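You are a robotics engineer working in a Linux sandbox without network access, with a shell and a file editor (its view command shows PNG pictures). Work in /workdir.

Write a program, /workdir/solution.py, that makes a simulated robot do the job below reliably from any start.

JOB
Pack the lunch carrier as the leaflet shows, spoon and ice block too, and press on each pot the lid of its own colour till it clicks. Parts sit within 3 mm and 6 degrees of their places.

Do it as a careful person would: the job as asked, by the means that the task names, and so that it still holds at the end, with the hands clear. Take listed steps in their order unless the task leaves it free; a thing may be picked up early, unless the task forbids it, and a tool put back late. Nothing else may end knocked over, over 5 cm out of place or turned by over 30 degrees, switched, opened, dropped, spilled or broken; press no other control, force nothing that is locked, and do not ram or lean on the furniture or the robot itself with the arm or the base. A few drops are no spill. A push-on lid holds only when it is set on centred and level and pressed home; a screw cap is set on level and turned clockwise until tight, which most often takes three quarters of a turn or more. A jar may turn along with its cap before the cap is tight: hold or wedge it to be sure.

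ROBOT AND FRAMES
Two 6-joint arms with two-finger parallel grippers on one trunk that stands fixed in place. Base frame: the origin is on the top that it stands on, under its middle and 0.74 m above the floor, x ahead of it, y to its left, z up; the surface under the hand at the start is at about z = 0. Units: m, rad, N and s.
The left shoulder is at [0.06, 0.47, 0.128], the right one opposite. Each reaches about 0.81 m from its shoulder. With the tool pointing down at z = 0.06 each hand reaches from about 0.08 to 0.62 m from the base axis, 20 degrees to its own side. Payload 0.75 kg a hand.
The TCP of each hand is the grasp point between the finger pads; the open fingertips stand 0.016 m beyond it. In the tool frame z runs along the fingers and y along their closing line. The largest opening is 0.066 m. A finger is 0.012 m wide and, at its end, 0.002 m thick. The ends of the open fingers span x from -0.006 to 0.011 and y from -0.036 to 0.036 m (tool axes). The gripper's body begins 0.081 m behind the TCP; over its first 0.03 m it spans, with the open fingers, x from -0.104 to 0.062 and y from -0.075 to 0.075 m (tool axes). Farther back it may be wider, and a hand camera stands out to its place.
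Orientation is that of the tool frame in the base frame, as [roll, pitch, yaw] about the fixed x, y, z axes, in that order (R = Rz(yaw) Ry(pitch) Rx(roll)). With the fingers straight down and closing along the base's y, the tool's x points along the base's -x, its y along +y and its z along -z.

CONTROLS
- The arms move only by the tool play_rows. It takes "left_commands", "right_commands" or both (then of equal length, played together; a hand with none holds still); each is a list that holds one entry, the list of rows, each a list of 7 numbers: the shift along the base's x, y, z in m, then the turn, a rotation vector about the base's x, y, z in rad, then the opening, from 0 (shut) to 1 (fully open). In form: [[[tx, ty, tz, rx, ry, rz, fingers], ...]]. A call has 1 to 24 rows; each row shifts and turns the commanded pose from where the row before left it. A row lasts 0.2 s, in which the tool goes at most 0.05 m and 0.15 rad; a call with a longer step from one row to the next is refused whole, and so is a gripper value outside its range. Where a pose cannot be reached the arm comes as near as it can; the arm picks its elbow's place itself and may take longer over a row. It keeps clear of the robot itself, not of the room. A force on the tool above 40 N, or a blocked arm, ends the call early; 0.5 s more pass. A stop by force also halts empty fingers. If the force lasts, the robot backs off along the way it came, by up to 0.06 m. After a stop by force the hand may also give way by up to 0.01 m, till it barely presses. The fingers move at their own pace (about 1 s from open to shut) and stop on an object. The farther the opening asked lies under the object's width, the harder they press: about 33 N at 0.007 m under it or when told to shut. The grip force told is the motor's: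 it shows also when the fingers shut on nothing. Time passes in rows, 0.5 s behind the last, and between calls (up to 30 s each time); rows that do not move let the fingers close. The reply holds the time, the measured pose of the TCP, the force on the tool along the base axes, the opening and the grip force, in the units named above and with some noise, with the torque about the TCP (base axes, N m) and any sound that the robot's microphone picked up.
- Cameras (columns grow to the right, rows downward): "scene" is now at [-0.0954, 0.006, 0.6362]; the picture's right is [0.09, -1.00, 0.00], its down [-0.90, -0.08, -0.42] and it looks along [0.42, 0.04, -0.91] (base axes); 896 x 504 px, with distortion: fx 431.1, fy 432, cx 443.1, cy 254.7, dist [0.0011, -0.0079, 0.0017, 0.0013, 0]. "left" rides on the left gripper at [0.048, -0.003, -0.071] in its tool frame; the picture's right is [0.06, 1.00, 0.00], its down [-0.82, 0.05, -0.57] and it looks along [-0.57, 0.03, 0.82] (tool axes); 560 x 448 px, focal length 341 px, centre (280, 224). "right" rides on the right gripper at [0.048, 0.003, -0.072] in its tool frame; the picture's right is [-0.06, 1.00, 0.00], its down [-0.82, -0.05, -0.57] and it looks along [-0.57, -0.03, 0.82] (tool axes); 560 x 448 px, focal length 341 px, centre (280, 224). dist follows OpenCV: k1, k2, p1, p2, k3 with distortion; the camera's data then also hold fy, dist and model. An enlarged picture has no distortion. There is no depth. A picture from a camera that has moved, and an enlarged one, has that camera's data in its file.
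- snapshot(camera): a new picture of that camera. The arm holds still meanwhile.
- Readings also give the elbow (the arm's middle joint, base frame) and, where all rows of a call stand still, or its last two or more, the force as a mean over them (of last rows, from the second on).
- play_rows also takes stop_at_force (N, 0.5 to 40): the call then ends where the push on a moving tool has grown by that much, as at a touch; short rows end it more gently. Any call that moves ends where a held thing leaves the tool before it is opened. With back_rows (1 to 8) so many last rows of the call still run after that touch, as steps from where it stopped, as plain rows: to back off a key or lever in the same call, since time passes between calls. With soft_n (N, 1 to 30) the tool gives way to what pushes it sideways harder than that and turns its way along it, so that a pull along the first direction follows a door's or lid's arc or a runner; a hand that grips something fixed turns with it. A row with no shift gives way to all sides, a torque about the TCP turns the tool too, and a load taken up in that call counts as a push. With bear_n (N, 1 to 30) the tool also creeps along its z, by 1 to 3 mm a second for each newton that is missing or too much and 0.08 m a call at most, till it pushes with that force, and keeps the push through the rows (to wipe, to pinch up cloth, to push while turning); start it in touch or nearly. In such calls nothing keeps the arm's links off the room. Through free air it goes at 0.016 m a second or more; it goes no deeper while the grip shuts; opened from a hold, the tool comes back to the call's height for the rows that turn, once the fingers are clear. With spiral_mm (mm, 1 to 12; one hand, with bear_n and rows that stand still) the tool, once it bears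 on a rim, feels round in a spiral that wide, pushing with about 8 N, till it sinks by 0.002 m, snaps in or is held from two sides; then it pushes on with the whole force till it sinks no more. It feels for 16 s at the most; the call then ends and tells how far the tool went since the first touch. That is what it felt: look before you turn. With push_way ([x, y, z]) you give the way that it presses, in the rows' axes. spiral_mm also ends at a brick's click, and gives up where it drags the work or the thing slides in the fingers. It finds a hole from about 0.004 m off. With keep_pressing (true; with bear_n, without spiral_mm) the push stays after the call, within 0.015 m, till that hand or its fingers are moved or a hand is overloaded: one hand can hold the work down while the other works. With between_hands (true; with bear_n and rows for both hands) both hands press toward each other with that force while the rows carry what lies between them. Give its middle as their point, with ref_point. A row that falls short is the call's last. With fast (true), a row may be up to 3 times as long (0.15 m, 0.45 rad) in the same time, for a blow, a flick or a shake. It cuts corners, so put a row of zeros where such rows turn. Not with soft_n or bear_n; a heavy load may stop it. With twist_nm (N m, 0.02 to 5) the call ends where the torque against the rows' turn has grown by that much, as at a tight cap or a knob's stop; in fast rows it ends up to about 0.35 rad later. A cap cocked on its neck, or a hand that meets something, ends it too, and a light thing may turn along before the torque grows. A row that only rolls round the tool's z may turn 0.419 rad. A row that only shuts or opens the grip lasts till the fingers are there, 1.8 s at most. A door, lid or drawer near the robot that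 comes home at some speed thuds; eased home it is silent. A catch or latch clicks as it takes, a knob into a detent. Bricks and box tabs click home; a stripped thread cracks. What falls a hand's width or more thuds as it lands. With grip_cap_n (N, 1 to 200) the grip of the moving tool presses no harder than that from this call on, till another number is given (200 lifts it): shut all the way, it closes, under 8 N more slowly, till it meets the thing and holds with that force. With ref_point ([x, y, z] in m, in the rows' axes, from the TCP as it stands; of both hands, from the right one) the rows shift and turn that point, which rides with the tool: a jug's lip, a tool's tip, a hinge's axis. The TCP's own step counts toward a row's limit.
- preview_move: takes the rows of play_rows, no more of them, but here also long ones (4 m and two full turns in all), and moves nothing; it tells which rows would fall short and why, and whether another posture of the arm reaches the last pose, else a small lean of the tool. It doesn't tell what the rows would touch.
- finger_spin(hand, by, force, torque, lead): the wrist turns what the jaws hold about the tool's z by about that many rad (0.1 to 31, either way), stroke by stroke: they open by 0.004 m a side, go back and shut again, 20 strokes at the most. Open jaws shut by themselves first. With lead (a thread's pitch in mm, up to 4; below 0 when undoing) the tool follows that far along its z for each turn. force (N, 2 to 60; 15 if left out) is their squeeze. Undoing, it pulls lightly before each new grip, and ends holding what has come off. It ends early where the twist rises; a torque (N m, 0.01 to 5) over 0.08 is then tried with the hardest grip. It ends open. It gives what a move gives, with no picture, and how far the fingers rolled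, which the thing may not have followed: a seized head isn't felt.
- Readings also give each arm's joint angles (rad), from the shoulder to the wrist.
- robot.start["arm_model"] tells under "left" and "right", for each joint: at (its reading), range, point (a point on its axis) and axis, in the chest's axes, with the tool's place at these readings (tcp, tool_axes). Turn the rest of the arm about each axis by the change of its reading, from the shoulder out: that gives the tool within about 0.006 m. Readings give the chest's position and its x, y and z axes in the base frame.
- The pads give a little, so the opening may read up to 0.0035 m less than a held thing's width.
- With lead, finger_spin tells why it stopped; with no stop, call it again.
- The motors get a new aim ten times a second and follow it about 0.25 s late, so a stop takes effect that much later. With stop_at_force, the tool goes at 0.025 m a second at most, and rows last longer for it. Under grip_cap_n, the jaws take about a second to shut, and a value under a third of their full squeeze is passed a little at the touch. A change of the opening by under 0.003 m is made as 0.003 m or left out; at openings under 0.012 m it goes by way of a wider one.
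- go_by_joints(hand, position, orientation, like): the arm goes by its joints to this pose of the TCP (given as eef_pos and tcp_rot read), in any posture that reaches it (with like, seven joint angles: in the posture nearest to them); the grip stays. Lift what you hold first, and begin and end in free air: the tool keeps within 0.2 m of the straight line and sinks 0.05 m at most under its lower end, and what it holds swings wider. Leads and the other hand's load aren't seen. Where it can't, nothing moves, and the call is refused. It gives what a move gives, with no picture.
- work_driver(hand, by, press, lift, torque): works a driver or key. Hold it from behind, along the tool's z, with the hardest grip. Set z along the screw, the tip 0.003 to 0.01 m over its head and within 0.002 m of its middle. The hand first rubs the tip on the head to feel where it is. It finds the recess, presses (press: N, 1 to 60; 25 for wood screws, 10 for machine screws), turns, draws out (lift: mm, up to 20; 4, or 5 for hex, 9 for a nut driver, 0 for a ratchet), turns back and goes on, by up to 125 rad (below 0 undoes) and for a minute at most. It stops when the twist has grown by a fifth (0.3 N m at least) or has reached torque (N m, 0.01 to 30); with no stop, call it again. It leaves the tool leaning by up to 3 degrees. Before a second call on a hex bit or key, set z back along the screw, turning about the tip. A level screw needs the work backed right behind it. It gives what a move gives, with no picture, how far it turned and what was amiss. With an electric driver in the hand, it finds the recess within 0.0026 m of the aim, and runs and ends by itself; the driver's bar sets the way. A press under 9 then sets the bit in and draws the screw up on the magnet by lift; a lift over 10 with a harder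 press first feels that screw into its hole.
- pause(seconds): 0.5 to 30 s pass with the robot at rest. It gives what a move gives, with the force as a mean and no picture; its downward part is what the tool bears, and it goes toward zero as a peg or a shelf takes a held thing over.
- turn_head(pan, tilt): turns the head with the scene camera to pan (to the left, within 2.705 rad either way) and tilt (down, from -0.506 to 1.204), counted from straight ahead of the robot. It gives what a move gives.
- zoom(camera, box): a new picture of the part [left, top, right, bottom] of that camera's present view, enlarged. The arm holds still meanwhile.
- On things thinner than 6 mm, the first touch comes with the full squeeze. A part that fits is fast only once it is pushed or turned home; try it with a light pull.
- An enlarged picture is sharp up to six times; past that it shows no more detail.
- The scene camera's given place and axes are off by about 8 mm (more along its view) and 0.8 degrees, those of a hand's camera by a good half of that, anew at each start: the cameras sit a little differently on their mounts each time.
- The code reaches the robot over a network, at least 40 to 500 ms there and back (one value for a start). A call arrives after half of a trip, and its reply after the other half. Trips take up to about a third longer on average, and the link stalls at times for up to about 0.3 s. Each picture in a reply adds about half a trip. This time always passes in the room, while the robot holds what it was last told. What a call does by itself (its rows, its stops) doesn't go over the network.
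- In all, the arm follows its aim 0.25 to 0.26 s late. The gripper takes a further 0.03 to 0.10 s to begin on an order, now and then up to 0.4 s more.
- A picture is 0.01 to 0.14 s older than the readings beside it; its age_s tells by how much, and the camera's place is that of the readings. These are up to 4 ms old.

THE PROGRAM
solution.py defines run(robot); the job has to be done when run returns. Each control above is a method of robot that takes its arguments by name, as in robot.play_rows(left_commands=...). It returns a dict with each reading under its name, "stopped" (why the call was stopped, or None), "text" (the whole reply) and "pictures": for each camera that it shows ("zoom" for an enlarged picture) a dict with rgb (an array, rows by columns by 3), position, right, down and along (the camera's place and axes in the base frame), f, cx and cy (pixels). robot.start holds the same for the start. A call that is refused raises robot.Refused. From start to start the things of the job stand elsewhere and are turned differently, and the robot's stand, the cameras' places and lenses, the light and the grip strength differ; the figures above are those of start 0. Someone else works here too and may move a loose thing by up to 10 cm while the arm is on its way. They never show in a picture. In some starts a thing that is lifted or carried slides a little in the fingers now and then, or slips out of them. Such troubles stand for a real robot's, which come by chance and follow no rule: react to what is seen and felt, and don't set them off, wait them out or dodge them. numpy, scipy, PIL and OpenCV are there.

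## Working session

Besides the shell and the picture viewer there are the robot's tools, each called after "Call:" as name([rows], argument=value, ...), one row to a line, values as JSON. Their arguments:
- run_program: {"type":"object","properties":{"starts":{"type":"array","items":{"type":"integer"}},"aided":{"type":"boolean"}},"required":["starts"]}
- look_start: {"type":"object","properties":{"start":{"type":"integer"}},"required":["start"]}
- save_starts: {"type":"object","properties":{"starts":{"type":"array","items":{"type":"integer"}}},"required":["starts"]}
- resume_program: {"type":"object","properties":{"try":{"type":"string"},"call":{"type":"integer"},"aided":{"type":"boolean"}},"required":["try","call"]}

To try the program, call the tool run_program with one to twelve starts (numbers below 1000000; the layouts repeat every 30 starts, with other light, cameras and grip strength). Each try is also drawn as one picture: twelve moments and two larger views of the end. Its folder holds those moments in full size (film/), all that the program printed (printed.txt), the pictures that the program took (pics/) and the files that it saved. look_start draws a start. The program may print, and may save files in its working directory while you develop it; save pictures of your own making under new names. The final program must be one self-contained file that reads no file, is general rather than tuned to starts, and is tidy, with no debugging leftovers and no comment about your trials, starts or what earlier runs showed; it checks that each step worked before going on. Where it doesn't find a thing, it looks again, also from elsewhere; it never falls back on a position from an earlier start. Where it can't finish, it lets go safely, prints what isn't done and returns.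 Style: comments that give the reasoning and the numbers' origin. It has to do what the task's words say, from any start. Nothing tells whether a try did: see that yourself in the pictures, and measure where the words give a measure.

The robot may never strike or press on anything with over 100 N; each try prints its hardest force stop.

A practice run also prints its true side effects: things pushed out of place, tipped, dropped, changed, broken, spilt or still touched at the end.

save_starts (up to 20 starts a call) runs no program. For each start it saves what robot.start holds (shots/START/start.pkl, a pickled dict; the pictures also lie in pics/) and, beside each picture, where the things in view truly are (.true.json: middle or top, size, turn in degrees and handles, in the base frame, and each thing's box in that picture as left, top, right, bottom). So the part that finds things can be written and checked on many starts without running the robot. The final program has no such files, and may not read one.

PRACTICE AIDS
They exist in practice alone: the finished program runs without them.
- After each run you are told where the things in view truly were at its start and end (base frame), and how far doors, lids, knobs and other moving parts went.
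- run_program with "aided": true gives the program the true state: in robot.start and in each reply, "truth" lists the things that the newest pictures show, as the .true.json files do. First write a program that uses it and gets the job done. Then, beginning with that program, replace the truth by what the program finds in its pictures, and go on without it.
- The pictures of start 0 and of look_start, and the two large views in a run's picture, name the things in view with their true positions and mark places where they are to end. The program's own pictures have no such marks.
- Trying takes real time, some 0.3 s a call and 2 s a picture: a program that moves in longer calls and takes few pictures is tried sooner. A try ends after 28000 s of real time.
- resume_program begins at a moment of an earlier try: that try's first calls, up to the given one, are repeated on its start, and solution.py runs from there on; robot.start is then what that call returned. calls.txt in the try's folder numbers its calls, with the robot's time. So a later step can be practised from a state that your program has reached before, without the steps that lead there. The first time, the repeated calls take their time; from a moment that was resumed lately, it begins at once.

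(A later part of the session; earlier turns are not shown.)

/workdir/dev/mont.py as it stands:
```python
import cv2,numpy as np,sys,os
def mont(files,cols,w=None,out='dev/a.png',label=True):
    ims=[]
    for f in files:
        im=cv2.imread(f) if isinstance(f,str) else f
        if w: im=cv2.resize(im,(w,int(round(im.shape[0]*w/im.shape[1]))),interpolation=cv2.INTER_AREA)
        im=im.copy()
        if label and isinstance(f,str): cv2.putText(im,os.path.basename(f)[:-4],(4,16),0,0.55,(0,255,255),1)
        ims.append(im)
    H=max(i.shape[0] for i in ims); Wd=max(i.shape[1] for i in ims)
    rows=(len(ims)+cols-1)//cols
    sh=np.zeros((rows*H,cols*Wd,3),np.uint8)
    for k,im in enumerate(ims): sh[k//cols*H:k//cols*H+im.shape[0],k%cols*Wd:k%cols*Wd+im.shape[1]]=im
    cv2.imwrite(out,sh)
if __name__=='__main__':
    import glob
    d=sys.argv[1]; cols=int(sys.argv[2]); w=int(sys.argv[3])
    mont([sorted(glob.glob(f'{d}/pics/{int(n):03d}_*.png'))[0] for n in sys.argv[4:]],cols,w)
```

```bash
cd /workdir; cat src/p0_geom.py src/p1_shapes.py src/p2_vision.py
```

```text
"""Pack the lunch carrier as its leaflet shows: pots, their lids, the spoon and the ice block.

The arms' readings are off by millimetres and degrees, while a pot has about 1 mm of play in its
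well. So everything is measured in pictures: outlines of known shapes are fitted to the edges seen.
The fits to the carrier and to the fingers also feed a Kalman filter that learns each arm's errors.
Units are m, rad and N. A pose is a 4 x 4 matrix, in the base frame unless its name says otherwise.
"""
from collections import namedtuple
from itertools import product

import cv2
import numpy as np


class Trouble(Exception):
    """A step did not work out; it may be tried again after a fresh look."""


# ---------------------------------------------------------------- poses

def pose(R=np.eye(3), p=(0, 0, 0)):
    T = np.eye(4)
    T[:3, :3], T[:3, 3] = R, p
    return T


def inv(T):
    return pose(T[:3, :3].T, -T[:3, :3].T @ T[:3, 3])


def apply(T, points):
    return np.asarray(points) @ T[:3, :3].T + T[:3, 3]


def rx(a):
    c, s = np.cos(a), np.sin(a)
    return np.array([[1, 0, 0], [0, c, -s], [0, s, c]])


def ry(a):
    c, s = np.cos(a), np.sin(a)
    return np.array([[c, 0, s], [0, 1, 0], [-s, 0, c]])


def rz(a):
    c, s = np.cos(a), np.sin(a)
    return np.array([[c, -s, 0], [s, c, 0], [0, 0, 1]])


def flat(x, y, yaw=0.0, z=0.0):
    """Pose of something that stands level."""
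    return pose(rz(yaw), (x, y, z))


def raised(T, dz):
    return flat(0, 0, 0, dz) @ T


def yaw_of(T):
    return np.arctan2(T[1, 0], T[0, 0])


def lean_of(T):
    return np.arccos(np.clip(T[2, 2], -1, 1))


def wrap(a, period=2 * np.pi):
    return (a + period / 2) % period - period / 2


def rotvec(R):
    axis = np.array([R[2, 1] - R[1, 2], R[0, 2] - R[2, 0], R[1, 0] - R[0, 1]]) / 2
    sine, cosine = np.linalg.norm(axis), (np.trace(R) - 1) / 2
    if sine > 1e-6:
        return axis * np.arctan2(sine, cosine) / sine
    return axis if cosine > 0 else cv2.Rodrigues(R.copy())[0].ravel()


def twist(x):
    """Pose from a shift and a rotation vector."""
    return pose(cv2.Rodrigues(np.array(x[3:], float))[0], x[:3])


def untwist(T):
    return np.r_[T[:3, 3], rotvec(T[:3, :3])]


def spread(shift, turn):
    """Covariance of a twist from standard deviations (one for all axes, or one per axis)."""
    return np.diag(np.r_[np.ones(3) * shift, np.ones(3) * turn] ** 2)


# ---------------------------------------------------------------- the arms' kinematics

# Link lengths and joint ranges are those of robot.start["arm_model"]. The six angles used here
# are waist, shoulder, elbow, forearm roll, wrist pitch and spin.
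SIDE = {'left': 1, 'right': -1}
UPPER_ARM, ELBOW_BEND, FOREARM, WRIST_TO_TCP = np.hypot(0.3, 0.06), np.arctan2(0.06, 0.3), 0.3, 0.1997
JOINT_LOW = np.array([-3.05, -1.81, 0.2, -3.05, 0.0, -3.05])    # the elbow is straight at 0.2
JOINT_HIGH = np.array([3.05, 1.22, 3.10, 3.05, 2.19, 3.05])
TOOL_DOWN = np.diag([-1.0, 1.0, -1.0])
FINGERTIP = np.array([0.0035, 0.0, 0.0165])     # middle of the fingers' ends, tool frame
FULL_OPENING = 0.066
# Nominal camera poses in the tool frame; the true ones are learnt from the fingers' outlines.
HAND_CAMERA = {'left': twist([0.0476, -0.0028, -0.0713, -0.4902, -0.4619, 1.4595]),
               'right': twist([0.0474, 0.0028, -0.0718, -0.4692, -0.4980, 1.5745])}


def shoulder(hand):
    return np.array([0.06, 0.47 * SIDE[hand], 0.128])


def links(hand, q):
    """Elbow, wrist and tool pose at these joint angles."""
    waist = rz(q[0])
    elbow = shoulder(hand) + waist @ ry(q[1] + ELBOW_BEND)[:, 2] * UPPER_ARM
    forearm = waist @ ry(q[1] + q[2])
    wrist = elbow + forearm[:, 2] * FOREARM
    R = forearm @ rz(q[3]) @ ry(q[4]) @ rz(q[5])
    return elbow, wrist, pose(R, wrist + R[:, 2] * WRIST_TO_TCP)


def forward(hand, q):
    return links(hand, q)[2]


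def inverse(hand, T):
    """Joint angles, elbow up, for a tool pose; out of reach the elbow comes out straight."""
    d = T[:3, 3] - T[:3, 2] * WRIST_TO_TCP - shoulder(hand)
    span = np.linalg.norm(d)
    waist, slope = np.arctan2(d[1], d[0]), np.arctan2(np.hypot(d[0], d[1]), d[2])
    above = np.arccos(min(1, (UPPER_ARM ** 2 + span ** 2 - FOREARM ** 2) / (2 * UPPER_ARM * span)))
    below = np.arccos(min(1, (FOREARM ** 2 + span ** 2 - UPPER_ARM ** 2) / (2 * FOREARM * span)))
    lift = slope - above - ELBOW_BEND
    W = (rz(waist) @ ry(slope + below)).T @ T[:3, :3]
    return np.array([waist, lift, slope + below - lift, np.arctan2(W[1, 2], W[0, 2]),
                     np.arccos(np.clip(W[2, 2], -1, 1)), np.arctan2(W[2, 1], -W[2, 0])])


def tool_pose(position, heading, tilt=0.0):
    """Tool pointing down, its camera looking toward heading, the fingertips tilted that way."""
    return pose(rz(heading) @ ry(-tilt) @ TOOL_DOWN, position)


def heading_of(T):
    return np.arctan2(-T[0, 1], T[1, 1])


# ---------------------------------------------------------------- shapes

# All sizes were measured by fitting these shapes to close-up pictures. A shape's origin is the
# middle of its underside. An outline is that of a convex set of points; its cue tells what changes
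# across it, `seen` which of its points can be seen from where, and `solid` which solid it lies on.
Outline = namedtuple('Outline', 'points cue seen solid', defaults=(None, 0))
Box = namedtuple('Box', 'pose half')
Shape = namedtuple('Shape', 'outlines solids')


def box(hx, hy, z0, z1, x=0.0, y=0.0):
    return Box(flat(x, y, 0, (z0 + z1) / 2), np.array([hx, hy, (z1 - z0) / 2]))


def placed(T, solids):
    return [Box(T @ b.pose, b.half) for b in solids]


def ring(hx, hy, z, radius=0.0, x=0.0, y=0.0):
    """Points round a level rectangle with rounded corners."""
    arc = np.linspace(0, np.pi / 2, 5 if radius else 1)
    return np.array([[x + sx * (hx - radius) + radius * np.cos(a), y + sy * (hy - radius) + radius * np.sin(a), z]
                     for k, (sx, sy) in enumerate(((1, 1), (-1, 1), (-1, -1), (1, -1)))
                     for a in arc + k * np.pi / 2])


def block(hx, hy, z0, z1, radius, top_edge, bottom_edge):
    """Points of a block with rounded corners and edges."""
    rings = []
    for a in np.linspace(0, np.pi / 2, 4):
        for edge, z in ((top_edge, z1 - top_edge * (1 - np.sin(a))), (bottom_edge, z0 + bottom_edge * (1 - np.sin(a)))):
            inset = edge * (1 - np.cos(a))
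            rings.append(ring(hx - inset, hy - inset, z, max(radius - inset, 0)))
    return np.unique(np.vstack(rings), axis=0)


def through(points, eye, z, half):
    """Whether the rays from the eye to the points pass through a square at height z."""
    crossing = eye + (points - eye) * ((z - eye[2]) / (points[:, 2] - eye[2]))[:, None]
    return (np.abs(crossing[:, :2]) < half).all(axis=1)


def pot_shape():
    """A clear pot shows full colour only in the food, seen through its mouth, and in its band."""
    food, mouth, band = 0.0363, 0.0439, 0.02516
    outlines = [Outline(block(0.02374, 0.02374, 0.02, food, 0.005, 0.0046, 0.0046), 'colour',
                        lambda X, eye: through(X, eye, mouth, 0.0241) & (X[:, 2] > 0.03)),
                Outline(ring(0.0243, 0.0243, mouth, 0.0062), 'colour', lambda X, eye: through(X, eye, food - 0.003, 0.0234))]
    for side in range(4):
        R = rz(side * np.pi / 2)
        face = np.array([[band, y, z] for y in (-band, band) for z in (0.01976, 0.0286)]) @ R.T
        outlines.append(Outline(face, 'colour', lambda X, eye, normal=R[:, 0]:
                                (eye - X) @ normal > 0.25 * np.linalg.norm(eye - X, axis=1)))
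    return Shape(outlines, [box(0.025, 0.025, 0, 0.044)])


def finger_shape(width):
    """Both fingers as the hand's camera sees them, in the tool frame."""
    finger = np.array([[0.0145, 0.0153, -0.014], [0.0085, 0.0002, 0.0176],
                       [-0.0015, -0.0001, 0.0168], [-0.0129, 0.0031, -0.014]]) + [0, width / 2, 0]
    return Shape([Outline(finger * [1, side, 1], 'finger', lambda X, eye: X[:, 2] > -0.0139) for side in (1, -1)], [])


# The carrier's x runs to the right and its y upward in the leaflet's view from above.
PLATE_TOP, RIM_TOP = 0.0105, 0.0258
WELLS = [(-0.08, 0.061), (0.0, 0.061), (0.08, 0.061), (-0.08, -0.019), (0.0, -0.019), (0.08, -0.019)]
ICE_WELL = 5
SPOON_SEAT = flat(0.0195, -0.083, 0, 0.0185)    # handle's middle in the two cradles, bowl toward -x


def carrier_shape(filled=()):
    outlines = [Outline(block(0.125, 0.102, 0, PLATE_TOP, 0.018, 0.0022, 0.0022), 'plate')]
    solids = [box(0.125, 0.102, 0, PLATE_TOP)]
    for k, (x, y) in enumerate(WELLS):
        hy = 0.017 if k == ICE_WELL else 0.03
        outlines.append(Outline(ring(0.03, hy, RIM_TOP, 0, x, y), 'rim', None, len(solids)))
        if k not in filled:
            # The foot of the chamfer shows as an edge only on walls that face the eye.
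            def facing(X, eye, middle=np.array([x, y]), half=np.array([0.026, hy - 0.004])):
                outward = np.trunc((X[:, :2] - middle) / half * 1.001)
                return ((eye - X)[:, :2] * outward).sum(axis=1) < 0.7 * (eye - X)[:, 2]
            outlines.append(Outline(ring(0.026, hy - 0.004, 0.0234, 0, x, y), 'hole', facing, len(solids)))
        solids.append(box(0.03, hy, PLATE_TOP, RIM_TOP, x, y))
    cradles = [box(0.004, 0.012, PLATE_TOP, 0.027, -0.012, -0.083), box(0.0113, 0.012, PLATE_TOP, 0.027, 0.0593, -0.083)]
    return Shape(outlines, solids + cradles)


SHAPES = {
    'pot': pot_shape(),
    'lid': Shape([Outline(block(0.0279, 0.0279, 0, 0.0134, 0.0009, 0.0019, 0.0001), 'colour')],
                 [box(0.028, 0.028, 0, 0.0134)]),
    'ice block': Shape([Outline(block(0.0248, 0.012, 0, 0.0596, 0.0027, 0.0024, 0.0024), 'colour')],
                       [box(0.025, 0.012, 0, 0.064)]),
    # The spoon's origin is under the middle of its handle; neck and bowl are white and lie toward -x.
    'spoon': Shape([Outline(block(0.045, 0.00705, 0, 0.012, 0.0037, 0.004, 0.004), 'colour')],
                   [box(0.045, 0.007, 0, 0.012), box(0.026, 0.012, 0, 0.012, -0.071)]),
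}
SYMMETRY = {'pot': 4, 'lid': 4, 'ice block': 2, 'spoon': 1}

# The leaflet is a 0.42 x 0.3 m board that leans back; its origin is the middle of its lower edge.
BOARD = pose(rx(np.radians(60.4)), (0, 0, 0.004))
LEAFLET = Shape([Outline(apply(BOARD, ring(0.21, 0.15, 0, 0, 0, 0.15)), 'plate', lambda X, eye: X[:, 2] < 0.08)],
                [Box(BOARD @ flat(0, 0.15, 0, -0.005), np.array([0.21, 0.15, 0.005])), box(0.21, 0.085, 0, 0.02, 0, 0.11)])
# Where its view from above shows the five pots, on the board, in the order of WELLS.
PLAN = [(0.1218, 0.0858), (0.1508, 0.0858), (0.1799, 0.0858), (0.1218, 0.0566), (0.1508, 0.0566)]

# Hue and the half-width of its range (degrees), wide enough for the cameras' colour casts.
HUES = {'red': (1, 10), 'orange': (26, 10), 'yellow': (51, 11), 'green': (98, 24),
        'purple': (276, 30), 'blue': (207, 18), 'pink': (343, 13)}
POT_COLOURS = ('red', 'orange', 'yellow', 'green', 'purple')


# ---------------------------------------------------------------- fitting shapes to pictures

class View:
    """A picture without distortion, and what in it is hidden by the robot."""

    def __init__(self, camera, picture, width=None):
        self.camera, self.f = camera, picture['f']
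        self.centre = np.array([picture['cx'], picture['cy']]) - 0.5
        rgb = picture['rgb']
        if 'dist' in picture:
            lens = np.array([[self.f, 0, picture['cx']], [0, picture['fy'], picture['cy']], [0, 0, 1]])
            ideal = lens.copy()
            ideal[1, 1] = self.f
            rgb = cv2.undistort(rgb, lens, np.array(picture['dist']), None, ideal)
        self.rgb = cv2.GaussianBlur(rgb.astype(np.float32), (0, 0), 0.7)
        self.size = np.array(rgb.shape[1::-1])
        U, _, V = np.linalg.svd(np.array([picture['right'], picture['down'], picture['along']]).T)
        self.read_pose, self.width = pose(U @ V, picture['position']), width
        # The robot is near black and without colour; shaded purple is as dark, but coloured.
        top = self.rgb.max(axis=2)
        robot = (top < 50) & (top - self.rgb.min(axis=2) < 14)
        self.hidden = cv2.dilate(cv2.morphologyEx(robot.astype(np.uint8), cv2.MORPH_OPEN, np.ones((5, 5))), np.ones((9, 9)))

    def hide_fingers(self, mount):
        """Lit fingers are not black enough to be told by that. They widen on out of the picture."""
        for finger in finger_shape(self.width).outlines:
            corners = self.pixels(apply(inv(mount), finger.points))
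            corners[[0, 3]] += 8 * (corners[[0, 3]] - corners[[1, 2]])
            cv2.fillConvexPoly(self.hidden, np.int32(corners), 1)
            cv2.polylines(self.hidden, [np.int32(corners)], True, 1, 9)

    def pixels(self, points):
        """Pixels of points given in the camera's frame."""
        return points[..., :2] / np.maximum(points[..., 2:], 1e-3) * self.f + self.centre

    def clear(self, pixels, border=4):
        """Whether these pixels lie in the picture and are not covered by the robot."""
        inside = ((pixels > border) & (pixels < self.size - 1 - border)).all(axis=-1)
        column, row = np.moveaxis(np.clip(pixels, 0, self.size - 1).astype(int), -1, 0)
        return inside & (self.hidden[row, column] == 0)

    def sample(self, pixels, image=None):
        grid = np.float32(pixels).reshape(-1, pixels.shape[-2], 2)
        values = cv2.remap(self.rgb if image is None else image, grid, None, cv2.INTER_LINEAR, borderMode=cv2.BORDER_REPLICATE)
        return values.reshape(pixels.shape[:-1] + values.shape[2:])

    def on_plane(self, camera_pose, pixel, z):
        ray = camera_pose[:3, :3] @ np.r_[(pixel - self.centre) / self.f, 1]
        return camera_pose[:3, 3] + ray * (z - camera_pose[2, 3]) / min(ray[2], -1e-3)


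def tint(rgb, colour):
    """Saturation where the hue is that of this colour; damped in the dark, where hue is noise."""
    hsv = cv2.cvtColor(rgb, cv2.COLOR_RGB2HSV)
    hue, width = HUES[colour]
    return hsv[..., 1] * hsv[..., 2] / (hsv[..., 2] + 12) * np.clip(3 - 2 * np.abs(wrap(hsv[..., 0] - hue, 360)) / width, 0, 1)


def greyness(rgb):
    """Near 0 on the carrier and the leaflet, below -0.25 on the wooden top."""
    return (rgb[..., 2] - rgb[..., 0]) / (rgb[..., 2] + rgb[..., 0] + 10)


def edge_offsets(view, pixels, normals, cue, reach):
    """How far along each outward normal the edge with this cue lies (pixels; nan where none)."""
    steps = np.arange(-reach - 3, reach + 4)
    line = pixels[:, None] + steps[:, None] * normals[:, None]
    aside = normals[:, None, ::-1] * [-1, 1]
    rgb = (view.sample(line - aside) + view.sample(line) + view.sample(line + aside)) / 3
    usable = True
    if cue in HUES:
        # The tint tells which edge is meant, but it saturates early: the full colour locates it.
        level, least, plenty = tint(rgb, cue), 0.1, 0.3
        slope = np.linalg.norm(rgb[:, 3:-1] - rgb[:, 1:-3], axis=2)
        drop = level[:, 1:-5] - level[:, 5:-1]
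    else:
        if cue == 'finger':
            level, least, plenty = -rgb.max(axis=2), 12, 40
            usable = level[:, :-6] > -100
        elif cue == 'plate':
            level, least, plenty = greyness(rgb), 0.033, 0.07
        else:
            level, least, plenty = np.log(rgb.mean(axis=2) + 5) * (1 if cue == 'rim' else -1), 0.035, 0.2
        slope = level[:, 1:-3] - level[:, 3:-1]
        drop = slope[:, 1:-1]
    if cue != 'finger':
        usable = view.clear(line[:, 3:-3], 0)
    peak = (slope[:, 1:-1] >= slope[:, :-2]) & (slope[:, 1:-1] >= slope[:, 2:]) & (drop > least) & usable
    merit = peak * np.minimum(drop, plenty) * np.exp(-(steps[3:-3] / reach) ** 2)
    rows, best = np.arange(len(pixels)), merit.argmax(axis=1)
    before, at, after = slope[rows, best], slope[rows, best + 1], slope[rows, best + 2]
    offsets = best - reach + 0.5 * (before - after) / np.minimum(before - 2 * at + after, -1e-6)
    return np.where(merit[rows, best] > 0, offsets, np.nan)


def silhouette(view, points, spacing):
    """Evenly spaced points (camera frame) on the outline of a convex set, and outward normals."""
    points = points[points[:, 2] > 0.01]
    if len(points) < 3:
        return np.zeros((0, 3)), np.zeros((0, 2))
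    hull = points[cv2.convexHull(np.float32(view.pixels(points)), returnPoints=False)[:, 0]]
    following = np.roll(hull, -1, axis=0)
    sides = view.pixels(following) - view.pixels(hull)
    lengths = np.linalg.norm(sides, axis=1) + 1e-9
    ends = np.cumsum(lengths)
    run = np.arange(spacing / 2, ends[-1], max(spacing, ends[-1] / 1000))
    k = np.searchsorted(ends, run)
    left = ends[k] - run
    keep = (lengths[k] < 12) | ((left > 3) & (lengths[k] - left > 3))      # blur rounds sharp corners
    k, t = k[keep], (1 - left / lengths[k])[keep]
    t = t * hull[k, 2] / (t * hull[k, 2] + (1 - t) * following[k, 2])      # evenly spaced in the picture
    return hull[k] + (following - hull)[k] * t[:, None], sides[k, ::-1] * [1, -1] / lengths[k, None]


def blocked(points, solid):
    """Whether a box lies between the camera and these points (all in the camera's frame)."""
    eye, rays = inv(solid.pose)[:3, 3], points @ solid.pose[:3, :3] + 1e-9
    a, b = (-solid.half - 0.001 - eye) / rays, (solid.half + 0.001 - eye) / rays
    enter, leave = np.minimum(a, b).max(axis=1), np.maximum(a, b).min(axis=1)
    return (enter < leave) & (leave > 0) & (enter < 1 - 0.003 / points[:, 2])


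# A member is a shape of some colour at a pose within the group that is fitted as one.
Member = namedtuple('Member', 'shape colour pose', defaults=(None, np.eye(4)))
# pose: group in the camera's frame. share and count: of the outline points that should be seen,
# those found. info and pull: what the edges say about a twist of the pose, as normal equations.
Fit = namedtuple('Fit', 'pose share count info pull')
NO_FIT = Fit(np.eye(4), 0.0, 0, np.zeros((6, 6)), np.zeros(6))


def visible_outline(view, members, M, blockers):
    """Points (group's frame), normals and cues of all that should be seen of a group at pose M."""
    found, solids = [], []
    for member in members:
        T = M @ member.pose
        back = inv(T)
        for outline in member.shape.outlines:
            points, normals = silhouette(view, apply(T, outline.points), 3 if outline.cue == 'colour' else 5)
            keep = view.clear(view.pixels(points)) | (outline.cue == 'finger')
            if outline.seen:
                keep &= outline.seen(apply(back, points), back[:3, 3])
            cue = member.colour if outline.cue == 'colour' else outline.cue
            found.append((points[keep], normals[keep], np.full(keep.sum(), cue), np.full(keep.sum(), len(solids) + outline.solid)))
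        solids += placed(T, member.shape.solids)
    points, normals, cues, owners = (np.concatenate(column) for column in zip(*found))
    keep = np.ones(len(points), bool)
    for k, solid in enumerate(solids + blockers):
        keep &= (owners == k) | ~blocked(points, solid)
    return apply(inv(M), points[keep]), normals[keep], cues[keep]


def edge_jacobian(view, M, points, normals):
    """Pixels that each outline point moves along its normal per unit twist of the pose."""
    seen = apply(M, points)
    way = np.c_[normals, -(normals * seen[:, :2]).sum(axis=1) / seen[:, 2]] * view.f / seen[:, 2:] @ M[:3, :3]
    return np.c_[way, np.cross(points, way)]


def fit(view, members, expected, doubt, blockers=(), start=None):
    """Pose of a group from its edges, given where it is expected and the covariance of that.
    The search along the normals begins as wide as the doubt demands and then narrows."""
    M, stiffness, reach = expected if start is None else start, np.linalg.inv(doubt), None
    for _ in range(12):
        points, normals, cues = visible_outline(view, members, M, list(blockers))
        if len(points) < 8:
            return NO_FIT
        J = edge_jacobian(view, M, points, normals)
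        last = reach == 3
        reach = int(np.clip(2 * np.sqrt(((J @ doubt) * J).sum(axis=1).mean()), 4, 45) if reach is None else max(3, reach * 0.65))
        pixels, offsets = view.pixels(apply(M, points)), np.zeros(len(points))
        for cue in set(cues):
            offsets[cues == cue] = edge_offsets(view, pixels[cues == cue], normals[cues == cue], cue, reach)
        due, found = len(points), np.isfinite(offsets)
        targets = (pixels + offsets[:, None] * normals)[found]
        points, normals = points[found], normals[found]
        # An edge is good to about half a pixel plus 0.15 mm of shape error, and as neighbouring
        # points share their errors, many count for no more than about fifty.
        noise = 0.5 + 0.00015 * view.f / apply(M, points)[:, 2]
        for scale in (reach / 2, reach / 4, reach / 6):
            misses = ((targets - view.pixels(apply(M, points))) * normals).sum(axis=1)
            J = edge_jacobian(view, M, points, normals)
            weights = 1 / (np.maximum(noise, scale) ** 2 + misses ** 2) / (1 + due / 50)
            info, pull = J.T * weights @ J, J.T * weights @ misses
            step = np.linalg.solve(info + stiffness, pull - stiffness @ untwist(inv(expected) @ M))
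            M = M @ twist(step)
        if last:
            break
    count = int((np.abs(misses - J @ step) < 1.2 * noise).sum())
    return Fit(M, count / due, count, info, pull - info @ step)


def best_fit(view, members, expected, doubt, blockers=(), tries=1, enough=0.8):
    """As fit, but if little is found, begun anew from poses scattered as the doubt allows."""
    scatter = np.random.default_rng(0).multivariate_normal(np.zeros(6), doubt, tries)
    best = fit(view, members, expected, doubt, blockers)
    for shift in scatter[1:]:
        if best.share >= enough:
            break
        other = fit(view, members, expected, doubt, blockers, expected @ twist(shift))
        best = max(best, other, key=lambda f: f.count * f.share)
    return best
```

```bash
cd /workdir; cat src/p3_belief.py src/p4_find.py src/p5_plan.py; cat dev/devtail.py dev/show.py
```

```text
# ---------------------------------------------------------------- what is known of the robot's errors

class Calibration:
    """Kalman filter over the errors of both arms and all cameras, and the carrier's pose.

    An arm's error is six joint offsets and a shift of its foot; they explain what its camera sees
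    to about 0.3 mm. The rest is a small twist of the tool that fades as the arm moves on.
    """
    SIZE = 21
    JOINTS, FOOT, MOUNT, LOCAL = slice(0, 6), slice(6, 9), slice(9, 15), slice(15, 21)
    SCENE, CARRIER = slice(42, 48), slice(48, 51)
    LOCAL_DOUBT = spread(0.0007, 0.004)

    def __init__(self):
        arm = np.r_[[0.03] * 6, [0.003] * 3, [0.004] * 3, [0.008] * 3, np.sqrt(np.diag(self.LOCAL_DOUBT))]
        self.x = np.zeros(51)
        self.P = np.diag(np.r_[arm, arm, [0.006, 0.006, 0.01], [0.012] * 3, [0.02] * 3] ** 2)

    def indices(self, hand):
        return np.arange(self.SIZE) + (0 if hand == 'left' else self.SIZE)

    def true_tool(self, hand, q, x=None):
        """Where the tool truly is when its joints read q."""
        errors = (self.x if x is None else x)[self.indices(hand)]
        return pose(p=errors[self.FOOT]) @ forward(hand, q + errors[self.JOINTS]) @ twist(errors[self.LOCAL])

    def joints_for(self, hand, T):
        """What the joints must read for the tool truly to be at T."""
        errors = self.x[self.indices(hand)]
        return inverse(hand, pose(p=-errors[self.FOOT]) @ T @ inv(twist(errors[self.LOCAL]))) - errors[self.JOINTS]

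    def mount(self, hand, x=None):
        return HAND_CAMERA[hand] @ twist((self.x if x is None else x)[self.indices(hand)][self.MOUNT])

    def camera(self, view, x=None):
        if view.camera == 'scene':
            return view.read_pose @ twist((self.x if x is None else x)[self.SCENE])
        q = inverse(view.camera, view.read_pose @ inv(HAND_CAMERA[view.camera]))
        return self.true_tool(view.camera, q, x) @ self.mount(view.camera, x)

    def carrier(self, x=None):
        return flat(*(self.x if x is None else x)[self.CARRIER])

    def reset_carrier(self, T, doubt):
        self.x[self.CARRIER] = T[0, 3], T[1, 3], yaw_of(T)
        self.P[self.CARRIER, :] = self.P[:, self.CARRIER] = 0
        self.loosen_carrier(doubt)

    def loosen_carrier(self, doubt):
        self.P[self.CARRIER, self.CARRIER] += np.diag([doubt, doubt, doubt / 0.15]) ** 2

    def moved(self, hand, before, after):
        """The local error fades over some 0.15 m or 1 rad."""
        change = untwist(inv(before) @ after)
        kept = np.exp(-np.linalg.norm(change[:3]) / 0.15 - np.linalg.norm(change[3:]) - 0.02)
        local = self.indices(hand)[self.LOCAL]
        self.x[local] *= kept
        self.P[local, :] *= kept
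        self.P[:, local] *= kept
        self.P[np.ix_(local, local)] += (1 - kept ** 2) * self.LOCAL_DOUBT

    def jacobian(self, relation, x):
        back = inv(relation(x))
        return np.array([untwist(back @ relation(x + 1e-6 * unit)) for unit in np.eye(len(x))]).T / 1e-6

    def expect(self, relation):
        """Pose and covariance of relation(x): some group's pose in some camera's frame."""
        J = self.jacobian(relation, self.x)
        return relation(self.x), J @ self.P @ J.T + spread(0.0003, 0.002)

    def learn(self, relation, found, free=0.0):
        """Iterated update from a fit. `free` is the covariance of the group's own pose, where that
        is not part of the state. No fit is trusted beyond 0.2 mm and 2 mrad."""
        soften = np.linalg.inv(np.eye(6) + found.info @ (spread(0.0002, 0.002) + free))
        info, pull, x = soften @ found.info, soften @ found.pull, self.x
        for _ in range(3):
            J = self.jacobian(relation, x)
            gain = self.P @ J.T @ np.linalg.inv(np.eye(6) + info @ J @ self.P @ J.T)
            x = self.x + gain @ (pull - info @ (untwist(inv(found.pose) @ relation(x)) + J @ (self.x - x)))
        P = self.P - gain @ info @ J @ self.P
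        self.x, self.P = x, (P + P.T) / 2


# ---------------------------------------------------------------- finding things without a guess

def on_table(x, y):
    """Whether a place is on the top and within either arm's reach."""
    return -0.09 < x < 0.72 and abs(y) < 0.66


def blobs(view, colour):
    """Convex hulls of the patches of this colour."""
    level, least = tint(view.rgb, colour), 0.25
    if colour in ('red', 'orange', 'yellow'):
        # The wood is orange too, only paler; how pale depends on the light and the camera.
        wood = tint(view.rgb[::4, ::4].copy(), 'orange')
        wood = np.percentile(wood[wood > 0.3], 40) if (wood > 0.3).mean() > 0.1 else 0.52
        least = {'red': 0.5, 'orange': wood + 0.4 * (0.9 - wood), 'yellow': wood + 0.1}[colour]
    _, labels, stats, _ = cv2.connectedComponentsWithStats(cv2.morphologyEx(np.uint8(level > least), cv2.MORPH_OPEN, np.ones((3, 3))))
    hulls = []
    for label in np.flatnonzero(stats[:, cv2.CC_STAT_AREA] > 50)[1:]:
        mask = labels == label
        if colour in POT_COLOURS:
            # A pot's clear wall is tinted too: keep what is about as strong as the core, or overexposed.
            mask &= (level > np.percentile(level[mask], 75) - 0.08) | (view.rgb[..., 0] > 248)
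        mask = cv2.morphologyEx(np.uint8(mask), cv2.MORPH_OPEN, np.ones((3, 3)))
        # These thresholds lie about a pixel inside the blurred edge.
        contours = cv2.findContours(cv2.dilate(mask, np.ones((3, 3))), cv2.RETR_EXTERNAL, cv2.CHAIN_APPROX_SIMPLE)[0]
        hulls += [np.float32(cv2.convexHull(c)[:, 0]) for c in contours if cv2.contourArea(c) > 60]
    return hulls


def middle_of(polygon):
    moments = cv2.moments(polygon)
    return np.array([moments['m10'], moments['m01']]) / max(moments['m00'], 1e-9)


def patch(view, M, kind):
    """The coloured patch of a part at pose M (camera frame); a pot's is the food seen through its mouth."""
    hulls = [cv2.convexHull(np.float32(view.pixels(apply(M, outline.points)))) for outline in SHAPES[kind].outlines[:2]]
    area, common = cv2.intersectConvexConvex(hulls[0], hulls[-1]) if kind == 'pot' else (0, None)
    return common if area > 10 else hulls[0]


def overlap(a, b):
    """Intersection over union of two convex polygons."""
    common = cv2.intersectConvexConvex(a, b)[0]
    return common / (cv2.contourArea(a) + cv2.contourArea(b) - common)


def guess_pose(view, camera, kind, blob, floor=0.0):
    """How well, at best, an upright part of this kind covers a blob, and its pose then."""
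    height = floor + 1.5 * SHAPES[kind].solids[0].half[2]
    spot = view.on_plane(camera, middle_of(blob), height)
    best = 0.0, None
    if not on_table(*spot[:2]):
        return best
    for yaw in np.radians(np.arange(0, 90 if SYMMETRY[kind] == 4 else 180, 5)):
        T = flat(spot[0], spot[1], yaw, floor)
        T = pose(p=spot - view.on_plane(camera, middle_of(patch(view, inv(camera) @ T, kind)), height)) @ T
        score = overlap(patch(view, inv(camera) @ T, kind), blob)
        if score > best[0]:
            best = score, T
    return best


def bowl_shows(view, M):
    """How much greyer it is where a spoon at pose M has its bowl than beyond its other end."""
    pixels = view.pixels(apply(M, [[[side * x, 0, 0.007] for x in np.linspace(0.052, 0.092, 9)] for side in (-1, 1)]))
    grey = np.where(view.clear(pixels), greyness(view.sample(pixels)), np.nan)
    return np.nanmean(grey[0]) - np.nanmean(grey[1]) if np.isfinite(grey).any(axis=1).all() else 0.0


def rectangle_search(view, camera, frames, half, rim):
    """Best level shift of any of these frames that puts a pale rectangle amid wood; rim tells how
    far to look beyond its left and right, lower and upper side."""
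    pale = np.float32((greyness(view.rgb) > -0.16) & (view.rgb.min(axis=2) > 70))
    wood = np.float32((greyness(view.rgb) < -0.2) & (view.hidden == 0))
    inside = np.array([[x, y, 0] for x in np.linspace(-0.94, 0.94, 9) * half[0] for y in np.linspace(-0.92, 0.92, 7) * half[1]])
    outside = np.array([[side * (half[0] + rim[0]), y, 0] for side in (-1, 1) for y in np.linspace(-0.9, 0.9, 7) * half[1]] +
                       [[x, side * (half[1] + gap), 0] for side, gap in ((-1, rim[1]), (1, rim[2])) if gap
                        for x in np.linspace(-0.9, 0.9, 9) * half[0]])
    shifts = np.array([[x, y, 0] for x in np.arange(0.08, 0.66, 0.01) for y in np.arange(-0.34, 0.345, 0.01)])

    def scores(frame):
        return sum(view.sample(view.pixels(apply(inv(camera), shifts[:, None] + apply(frame, points))), image).mean(axis=1)
                   for points, image in ((inside, pale), (outside, wood)))
    table = np.array([scores(frame) for frame in frames])
    k, shift = np.unravel_index(table.argmax(), table.shape)
    return k, shifts[shift]


# ---------------------------------------------------------------- choosing grasps and ways

CARRY_HEIGHT = 0.082    # underside of what is carried: over the ice block, the tallest loose thing
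RELEASE_GAP = 0.018     # how much wider than a part the fingers open
# Per kind: how high the fingertips take it (clear of the top and of a well's rim) and, for each
# quarter turn of the tool, its width between the fingers.
GRIP_HEIGHT = {'pot': 0.022, 'lid': 0.004, 'ice block': 0.038, 'spoon': 0.003}
GRIP_WIDTHS = {'pot': (0.05,) * 4, 'lid': (0.056,) * 4, 'ice block': (0.024, 0.05) * 2, 'spoon': (0.014, None) * 2}
# Tilting the tool about its closing line keeps the part level and gains up to 0.1 m of reach.
TILTS = np.radians([0, 8, -8, 15, -15, 22, -22, 29])

Grasp = namedtuple('Grasp', 'hand tool width')      # tool: the tool's pose in the part's frame
Move = namedtuple('Move', 'cost grasp target')      # target: where the part is to go


def opening_for(width):
    return min(FULL_OPENING, max(width + RELEASE_GAP, 0.04))


def height_of(kind):
    return 2 * SHAPES[kind].solids[0].half[2]


def grasp_pose(kind, quarter, tilt):
    return tool_pose((0, 0, GRIP_HEIGHT[kind] + 0.004 * abs(tilt)), quarter * np.pi / 2, tilt) @ pose(p=-FINGERTIP)


def backed_off(tool, kind, gap, aside=0.0):
    """From a grasp, back along the fingers till their tips are `gap` over the part's top."""
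    back = (height_of(kind) - GRIP_HEIGHT[kind] + gap) / -tool[2, 2]
    return tool @ pose(p=(aside, 0, -back))


def look_pose(tool, kind):
    """Where the camera has a part in the middle of its free view, and some of its surroundings."""
    return backed_off(tool, kind, 0.045, 0.015)


def finger_points(opening):
    """Corners of the fingers' cross-sections (z, x from, x to, thickness), tool frame."""
    sections = ((0.0165, -0.003, 0.009, 0.002), (0.006, -0.006, 0.011, 0.006), (-0.004, -0.01, 0.013, 0.011),
                (-0.014, -0.013, 0.015, 0.016), (-0.026, -0.018, 0.017, 0.021), (-0.04, -0.023, 0.02, 0.028),
                (-0.06, -0.026, 0.026, 0.038))
    return np.array([[x, side * (opening / 2 + y), z] for z, x0, x1, thick in sections
                     for x in (x0, x1) for y in (0, thick) for side in (-1, 1)])


# The gripper's body as the task gives it, and the camera that stands out from it.
BODY_POINTS = np.array([[x, y, z] for x in np.linspace(-0.104, 0.064, 7) for y in np.linspace(-0.078, 0.078, 7)
                        for z in (-0.081, -0.13)] + list(product((0.038, 0.066), (-0.022, 0, 0.022), (-0.063,))))
# The robot's own feet and the mast of its head, which leans back. Round things: x, y, radius, top.
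ROBOT_ROUND = [(0, 0, 0.055, 0.05)] + [(0.06, y, r, z) for y in (-0.47, 0.47) for r, z in ((0.1, 0.02), (0.06, 0.17))]
ROBOT_SOLIDS = placed(pose(ry(-0.3)), [box(0.033, 0.033, 0, 0.6)]) + [box(0.08, 0.05, 0, 0.08, -0.06, y) for y in (-0.47, 0.47)]


class Obstacles:
    """The robot's own parts and some boxes, for asking how far points are from them."""

    def __init__(self, solids):
        solids = ROBOT_SOLIDS + solids
        self.R = np.array([b.pose[:3, :3] for b in solids])
        self.middles, self.halves = np.array([b.pose[:3, 3] for b in solids]), np.array([b.half for b in solids])
        self.round = np.array(ROBOT_ROUND)

    def distance(self, points):
        beyond = np.abs((points - self.middles[:, None]) @ self.R) - self.halves[:, None]
        boxes = np.linalg.norm(np.maximum(beyond, 0), axis=2) + np.minimum(beyond.max(axis=2), 0)
        radial = np.linalg.norm(points[:, :2] - self.round[:, None, :2], axis=2) - self.round[:, 2:3]
        return min(boxes.min(), np.maximum(radial, points[:, 2] - self.round[:, 3:]).min())


def shortfall(value, fine, least):
    """A cost: 0 down to a fine value, 1 at the least that will do, and steep from there on."""
    x = max(0.0, (fine - value) / (fine - least))
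    return x * x + 20 * max(0.0, x - 1)


def strain(q):
    """Cost of a posture. Near full stretch the arm does not settle; near a straight wrist the
    forearm would have to whirl."""
    margins = np.minimum(q - JOINT_LOW, JOINT_HIGH - q)
    if margins.min() < 0.04 or margins[2] < 0.15 or abs(q[3]) > 1.4:
        return np.inf
    return (shortfall(margins[2], 0.65, 0.25) + shortfall(q[4], 0.6, 0.3) +
            shortfall(margins[[1, 4, 5]].min(), 0.25, 0.08))


def crowding(hand, q, tool, opening, obstacles):
    """Cost of the room that is left round the fingers, the gripper's body and the forearm."""
    elbow, wrist, _ = links(hand, q)
    body = apply(tool, BODY_POINTS)
    arm = np.linspace(wrist, elbow, 6)[:-1]
    return (shortfall(obstacles.distance(apply(tool, finger_points(opening))), 0.012, 0.002) +
            shortfall(min(obstacles.distance(body), body[:, 2].min()), 0.025, 0.008) +
            shortfall(obstacles.distance(arm), 0.07, 0.045))


def holding_cost(calibration, hand, kind, T, grip, opening, obstacles):
    """Cost of taking or leaving a part at pose T with the tool at `grip` in the part's frame."""
    tool = T @ grip
    poses = [tool, look_pose(tool, kind), raised(tool, max(0.02, CARRY_HEIGHT - T[2, 3]))]
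    joints = [calibration.joints_for(hand, p) for p in poses]
    cost = max(strain(q) for q in joints) + 0.04 * abs(joints[0][5])
    if np.isfinite(cost):
        cost += max(crowding(hand, q, p, opening, obstacles) for q, p in zip(joints, poses))
    return cost


def grasp_options(calibration, kind, T, obstacles):
    """The cheapest way to have a part at pose T between the fingers, for each hand, tilt and class
    of grasps. Grasps of one class differ only by the part's symmetry. Values: cost, quarter."""
    options = {}
    for hand, quarter, tilt in product(SIDE, range(4), TILTS):
        width = GRIP_WIDTHS[kind][quarter]
        if width and np.linalg.norm(T[:3, 3] - shoulder(hand)) < 0.75:
            cost = holding_cost(calibration, hand, kind, T, grasp_pose(kind, quarter, tilt), opening_for(width), obstacles)
            key, cost = (hand, tilt, quarter % (4 // SYMMETRY[kind])), cost + (tilt / 0.5) ** 2
            if cost < options.get(key, (np.inf,))[0]:
                options[key] = cost, quarter
    return options


def best_move(kind, at_source, at_target, target):
    """The cheapest grasp that serves at both ends."""
    best = Move(np.inf, None, None)
    for key in at_source.keys() & at_target.keys():
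        (cost_a, quarter_a), (cost_b, quarter_b) = at_source[key], at_target[key]
        if cost_a + cost_b < best.cost:
            grasp = Grasp(key[0], grasp_pose(kind, quarter_a, key[1]), GRIP_WIDTHS[kind][quarter_a])
            best = Move(cost_a + cost_b, grasp, target @ flat(0, 0, (quarter_b - quarter_a) * np.pi / 2))
    return best


def corners(shape):
    """Points on the upper and lower face of a shape's solids."""
    return np.vstack([apply(b.pose, list(product((-1, -0.5, 0, 0.5, 1), (-1, 0, 1), (-1, 1))) * b.half) for b in shape.solids])


def free_spots(kind, obstacles, rank, most):
    """Poses on the bare top with 25 mm of room round the part, the lowest in rank(x, y) first."""
    spots, points = [], corners(SHAPES[kind])
    for x, y in sorted(product(np.arange(0.0, 0.52, 0.03), np.arange(-0.39, 0.4, 0.03)), key=lambda p: rank(*p)):
        for yaw in np.arange(0, 2 * np.pi / SYMMETRY[kind] - 0.01, np.pi / 6):
            if obstacles.distance(apply(flat(x, y, yaw), points)) > 0.025:
                spots.append(flat(x, y, yaw))
        if len(spots) >= most:
            break
    return spots


def plan_move(calibration, kind, source, target, obstacles):
    """The next move for a part: to its target, or, if no one grasp serves well at both ends, to a
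    spot on the top where it can be taken anew, mostly by the other hand."""
    at_source, at_target = (grasp_options(calibration, kind, T, obstacles) for T in (source, target))
    best = best_move(kind, at_source, at_target, target)
    total, detour = best.cost, 2.0      # what a second pick and place is worth in cost
    if total > detour and at_source and at_target:
        hands = [min(options, key=options.get)[0] for options in (at_source, at_target)]

        def stretch(x, y):
            return max(abs(np.hypot(*(shoulder(hand)[:2] - (x, y))) - 0.4) for hand in hands)
        for spot in free_spots(kind, obstacles, stretch, 90):
            at_spot = grasp_options(calibration, kind, spot, obstacles)
            first, second = best_move(kind, at_source, at_spot, spot), best_move(kind, at_spot, at_target, target)
            if first.cost + second.cost + detour < total:
                total, best = first.cost + second.cost + detour, first
    if total > 12:
        raise Trouble('no arm has room to take it there')
    return best


def straight(a, b, step=0.03):
    """Poses on the straight way from a to b, without a."""
    turn = rotvec(b[:3, :3] @ a[:3, :3].T)
    count = 1 + int(max(np.linalg.norm(b[:3, 3] - a[:3, 3]) / step, np.linalg.norm(turn) / 0.12))
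    return [pose(cv2.Rodrigues(turn * t)[0] @ a[:3, :3], a[:3, 3] + (b[:3, 3] - a[:3, 3]) * t)
            for t in np.linspace(0, 1, count + 1)[1:]]


def sweep(calibration, hand, a, b, obstacles, opening, load=None):
    """Poses on a way from a to b that swings round the shoulder and turns the tool the way its spin
    joint allows. If need be the way bulges inward or upward. load: points of what is held, tool frame."""
    ends = []
    for T in (a, b):
        x, y, z = T[:3, 3] - shoulder(hand)
        bearing, heading = np.arctan2(y, x), heading_of(T)
        spin = calibration.joints_for(hand, T)[5]
        rest = rotvec(rz(-heading) @ T[:3, :3] @ TOOL_DOWN)
        ends.append(np.r_[bearing, np.hypot(x, y), z, wrap(heading - bearing + spin) - spin, rest])
    change = ends[1] - ends[0]
    count = 2 + int(max(np.linalg.norm([change[0] * 0.55, change[1], change[2]]) / 0.035, abs(change[0] + change[3]) / 0.13))
    best = np.inf, None
    for inward, upward in product((0, 0.04, 0.1, 0.18), (0, 0.06)):
        way, cost = [], inward + 3 * upward
        for t in np.linspace(0, 1, count + 1)[1:]:
            bearing, radius, z, heading, *rest = ends[0] + change * t
            bulge = min(1.0, 1.5 * np.sin(np.pi * t))
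            radius, z = radius - min(inward * bulge, max(0, radius - 0.25)), z + upward * bulge
            way.append(pose(rz(bearing + heading) @ cv2.Rodrigues(np.array(rest))[0] @ TOOL_DOWN,
                            shoulder(hand) + (radius * np.cos(bearing), radius * np.sin(bearing), z)))
        for T in way[:-1]:
            q = calibration.joints_for(hand, T)
            cost += (0.3 * min(strain(q), 300) + crowding(hand, q, T, opening, obstacles)) / 3
            if load is not None:
                cost += shortfall(obstacles.distance(apply(T, load)), 0.017, 0.008) / 3
        if cost < best[0]:
            best = cost, way
        if best[0] < 0.05 + inward:
            break
    return best[1]


import pickle as _pk, time as _tm, traceback as _tb
_LOG=[]; _N=[0]; _TXT=open('dev.txt','w'); _PIC=[0]; _CLK=[0]
np.set_printoptions(suppress=True,linewidth=200)
def dev(kind,*a):
    if kind=='say': _TXT.write(f'[{_N[0]}] '+' '.join(str(x) for x in a)+'\n')
    elif kind=='move':
        h,dq,miss,n,st,F=a; _LOG.append(('move',_N[0],)+a)
        _TXT.write(f'[{_N[0]}]   mv {h[0]} n{n} dq {np.round(dq*1e3).astype(int)} miss {np.round(miss[:3]*1e3,1)} {np.round(miss[3:]*1e3).astype(int)} F {F} {st or ""}\n')
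    elif kind=='fit':
        name,v,mem,f,bl,exp=a; e=untwist(inv(exp)@f.pose)
        P,n,c=visible_outline(v,mem,f.pose,list(bl)) if f.count else (np.zeros((0,3)),0,0)
        _LOG.append(('fit',_N[0],name,v.pic,v.pixels(apply(f.pose,P)).astype(np.float32),f.share,f.count,f.pose,exp))
        _TXT.write(f'[{_N[0]}]   fit {name} pic{v.pic} {f.share:.2f} n{f.count} d {np.round(e[:3]*1e3,1) if f.count else ""} {np.round(e[3:]*1e3).astype(int) if f.count else ""}\n')
    _TXT.flush()
_View=View.__init__
def _vi(self,*a,**k): _View(self,*a,**k); self.pic=_PIC[0]
View.__init__=_vi
class _Robot:
    def __init__(s,r): s.r=r; s.start=r.start; s.Refused=r.Refused; _LOG.append(('start',0,s.strip(r.start)))
    def strip(s,r):
        r=dict(r); r['pictures']={k:{a:b for a,b in v.items() if a!='rgb'} for k,v in r.get('pictures',{}).items()}; return r
    def __getattr__(s,name):
        def f(**k):
            _N[0]+=1; r=getattr(s.r,name)(**k); _PIC[0]+=len(r.get('pictures',{})); _LOG.append(('call',_N[0],name,k,s.strip(r)))
            for l in r['text'].splitlines():
                if not l.startswith(('left','right','clock','chest','head','stops so')) and name=='play_rows': _TXT.write(f'[{_N[0]}]   TEXT {l}\n')
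            return r
        return f
_run=run
def run(robot):
    t=_tm.time(); c=_tm.process_time()
    try: _run(_Robot(robot))
    except Exception:
        _TXT.write(_tb.format_exc()); print(_tb.format_exc()[-600:])
    finally:
        _pk.dump(_LOG,open('log.pkl','wb')); _TXT.close(); print('real',round(_tm.time()-t),'cpu',round(_tm.process_time()-c),'pics',_PIC[0])
"""show.py RUN cols width pic... : pictures with the fitted outlines"""
import sys; sys.path.insert(0,'/workdir/dev')
import pickle,glob,os,cv2,numpy as np
from mont import mont
def rundir(run): return sorted(glob.glob(f'/workdir/runs/{run}*'))[0]
def files(d): return [f for f in sorted(glob.glob(d+'/pics/*.png'),key=lambda f:(int(os.path.basename(f).split('_')[0]),f)) if not os.path.basename(f).startswith('000_')]
if __name__=='__main__':
    d=rundir(sys.argv[1]); L=pickle.load(open(d+'/log.pkl','rb')); fs=files(d); ims=[]; w=int(sys.argv[3])
    for a in sys.argv[4:]:
      for k in (range(int(a.split('-')[0]),int(a.split('-')[1])+1) if '-' in a else [int(a)]):
        im=cv2.imread(fs[k-1]); sc=w/im.shape[1]; im=cv2.resize(im,None,fx=sc,fy=sc,interpolation=cv2.INTER_AREA if sc<1 else cv2.INTER_CUBIC)
        last={}
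        for e in L:
            if e[0]=='fit' and e[3]==k: last[e[2]]=e
        for j,e in enumerate(last.values()):
            col=[(255,255,0),(255,0,255),(0,255,0)][j%3]
            for p in e[4][::2]:
                if np.abs(p).max()<5000: cv2.circle(im,tuple(np.round(((p+.5)*sc-.5)*16).astype(int)),12,col,-1,cv2.LINE_AA,4)
            cv2.putText(im,f'{e[2]} {e[5]:.2f}',(34,14+14*j),0,.42,col,1)
        cv2.putText(im,str(k),(2,14),0,.45,(0,255,255),1); ims.append(im)
    mont(ims,int(sys.argv[2]),out='/workdir/dev/a.png')
```

```bash
cd /workdir; ls runs/ runs/010_start4 | head -40; grep -n "TROUBLE\|MOVE\|packed" runs/010_start4/dev.txt | cut -c1-170 | head -70
```

```text
runs/:
002_start1
004_start0
005_start0
005_start4
006_start4
007_start4
008_start4
009_start4
010_start1
010_start4

runs/010_start4:
calls.txt
dev.txt
film
film.png
log.pkl
pics
printed.txt
solution.py
9:[5] MOVE orange pot left 0.26 0 [0.301 0.085 0.01 ]
40:[28]   fit packed orange pot pic10 0.99 n135 d [-0.6  0.3 -1.8] [-1 -7 -3]
41:[28] packed orange pot [-0.8  0.7 -0.6  1.9 -0.1 -5.3]
42:[28] MOVE green pot left 0.25 0 [0.293 0.006 0.01 ]
67:[48]   fit packed green pot pic15 0.98 n131 d [-0.6  0.2 -1.8] [-4 -9  0]
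68:[48] packed green pot [-0.9  0.8 -0.5  1.5 -0.1 -2. ]
69:[48] MOVE purple pot left 1.3 15 [ 0.286 -0.074  0.01 ]
90:[66]   fit packed purple pot pic20 0.85 n88 d [-0.   1.1  0.1] [-8 41 -8]
91:[66] packed purple pot [ 1.   1.4  0.1 -0.   0.4 -6. ]
92:[66] MOVE yellow pot left 0.24 0 [0.222 0.093 0.01 ]
114:[84]   fit packed yellow pot pic25 0.98 n129 d [ 1.  -0.9 -2.2] [-6  3 -3]
115:[84] packed yellow pot [ 1.1  0.  -0.6  1.7  0.1 -2. ]
116:[84] MOVE red pot left 0.44 0 [0.215 0.013 0.01 ]
146:[109]   fit packed red pot pic30 0.99 n129 d [-0.3 -0.3 -1.9] [-4  2  6]
147:[109] packed red pot [ 0.3 -0.1 -0.6  0.  -1.8  5. ]
148:[109] MOVE orange lid right 0.78 -15 [0.301 0.086 0.045]
187:[142]   fit packed orange lid pic37 0.76 n120 d [-1.7  0.3 -0.3] [ 2  7 11]
188:[142] packed orange lid [-1.7  0.3 -0.3  1.9  7.3 11.3]
189:[142] MOVE green lid right 0.2 0 [0.295 0.008 0.045]
223:[171]   fit packed green lid pic42 0.97 n161 d [-0.2 -1.5 -0.1] [ 9 -4  1]
224:[171] packed green lid [-0.2 -1.5 -0.1  8.6 -4.   1.4]
225:[171] MOVE purple lid right 0.18 0 [ 0.288 -0.071  0.045]
256:[197]   fit packed purple lid pic47 0.91 n156 d [-2.2 -0.4  0. ] [-6 15  4]
257:[197] packed purple lid [-2.2 -0.4  0.  -5.6 15.4  4.4]
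258:[197] MOVE yellow lid right 0.6 -8 [0.224 0.093 0.045]
311:[234] TROUBLE the carrier is not where it was
323:[246] MOVE yellow lid right 0.64 -8 [0.224 0.094 0.045]
356:[273]   fit packed yellow lid pic62 0.79 n135 d [-1.6 -3.5  1.5] [ 97 -11 -13]
357:[273] packed yellow lid [ -1.6  -3.5   1.5  96.9 -10.9 -12.8]
358:[273] TROUBLE the yellow lid does not sit in its place
370:[291] TROUBLE the yellow lid was not found
383:[309] MOVE red lid right 0.17 0 [0.216 0.015 0.045]
402:[324] TROUBLE the carrier is not where it was
422:[350] MOVE red lid right 0.17 0 [0.216 0.015 0.045]
438:[363] TROUBLE the carrier is not where it was
457:[388] MOVE red lid right 0.17 0 [0.216 0.015 0.045]
473:[401] TROUBLE the carrier is not where it was
492:[426] MOVE pink spoon right 2.04 8 [0.151 0.001 0.018]
522:[451]   fit packed pink spoon pic108 0.92 n100 d [ 1.5  0.6 -0.6] [  0 -21   1]
523:[451] packed pink spoon [  1.5   0.6  -0.6   0.2 -20.5   1.1]
524:[451] MOVE blue ice block left 0.17 -8 [ 0.209 -0.065  0.01 ]
542:[466] TROUBLE the carrier is not where it was
562:[492] MOVE blue ice block left 0.18 -8 [ 0.209 -0.065  0.01 ]
584:[509]   fit packed blue ice block pic124 0.88 n79 d [ 0.1  2.3 -1. ] [36 -3 -6]
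585:[509] packed blue ice block [ 0.1  2.3 -1.  36.2 -3.5 -5.8]
```

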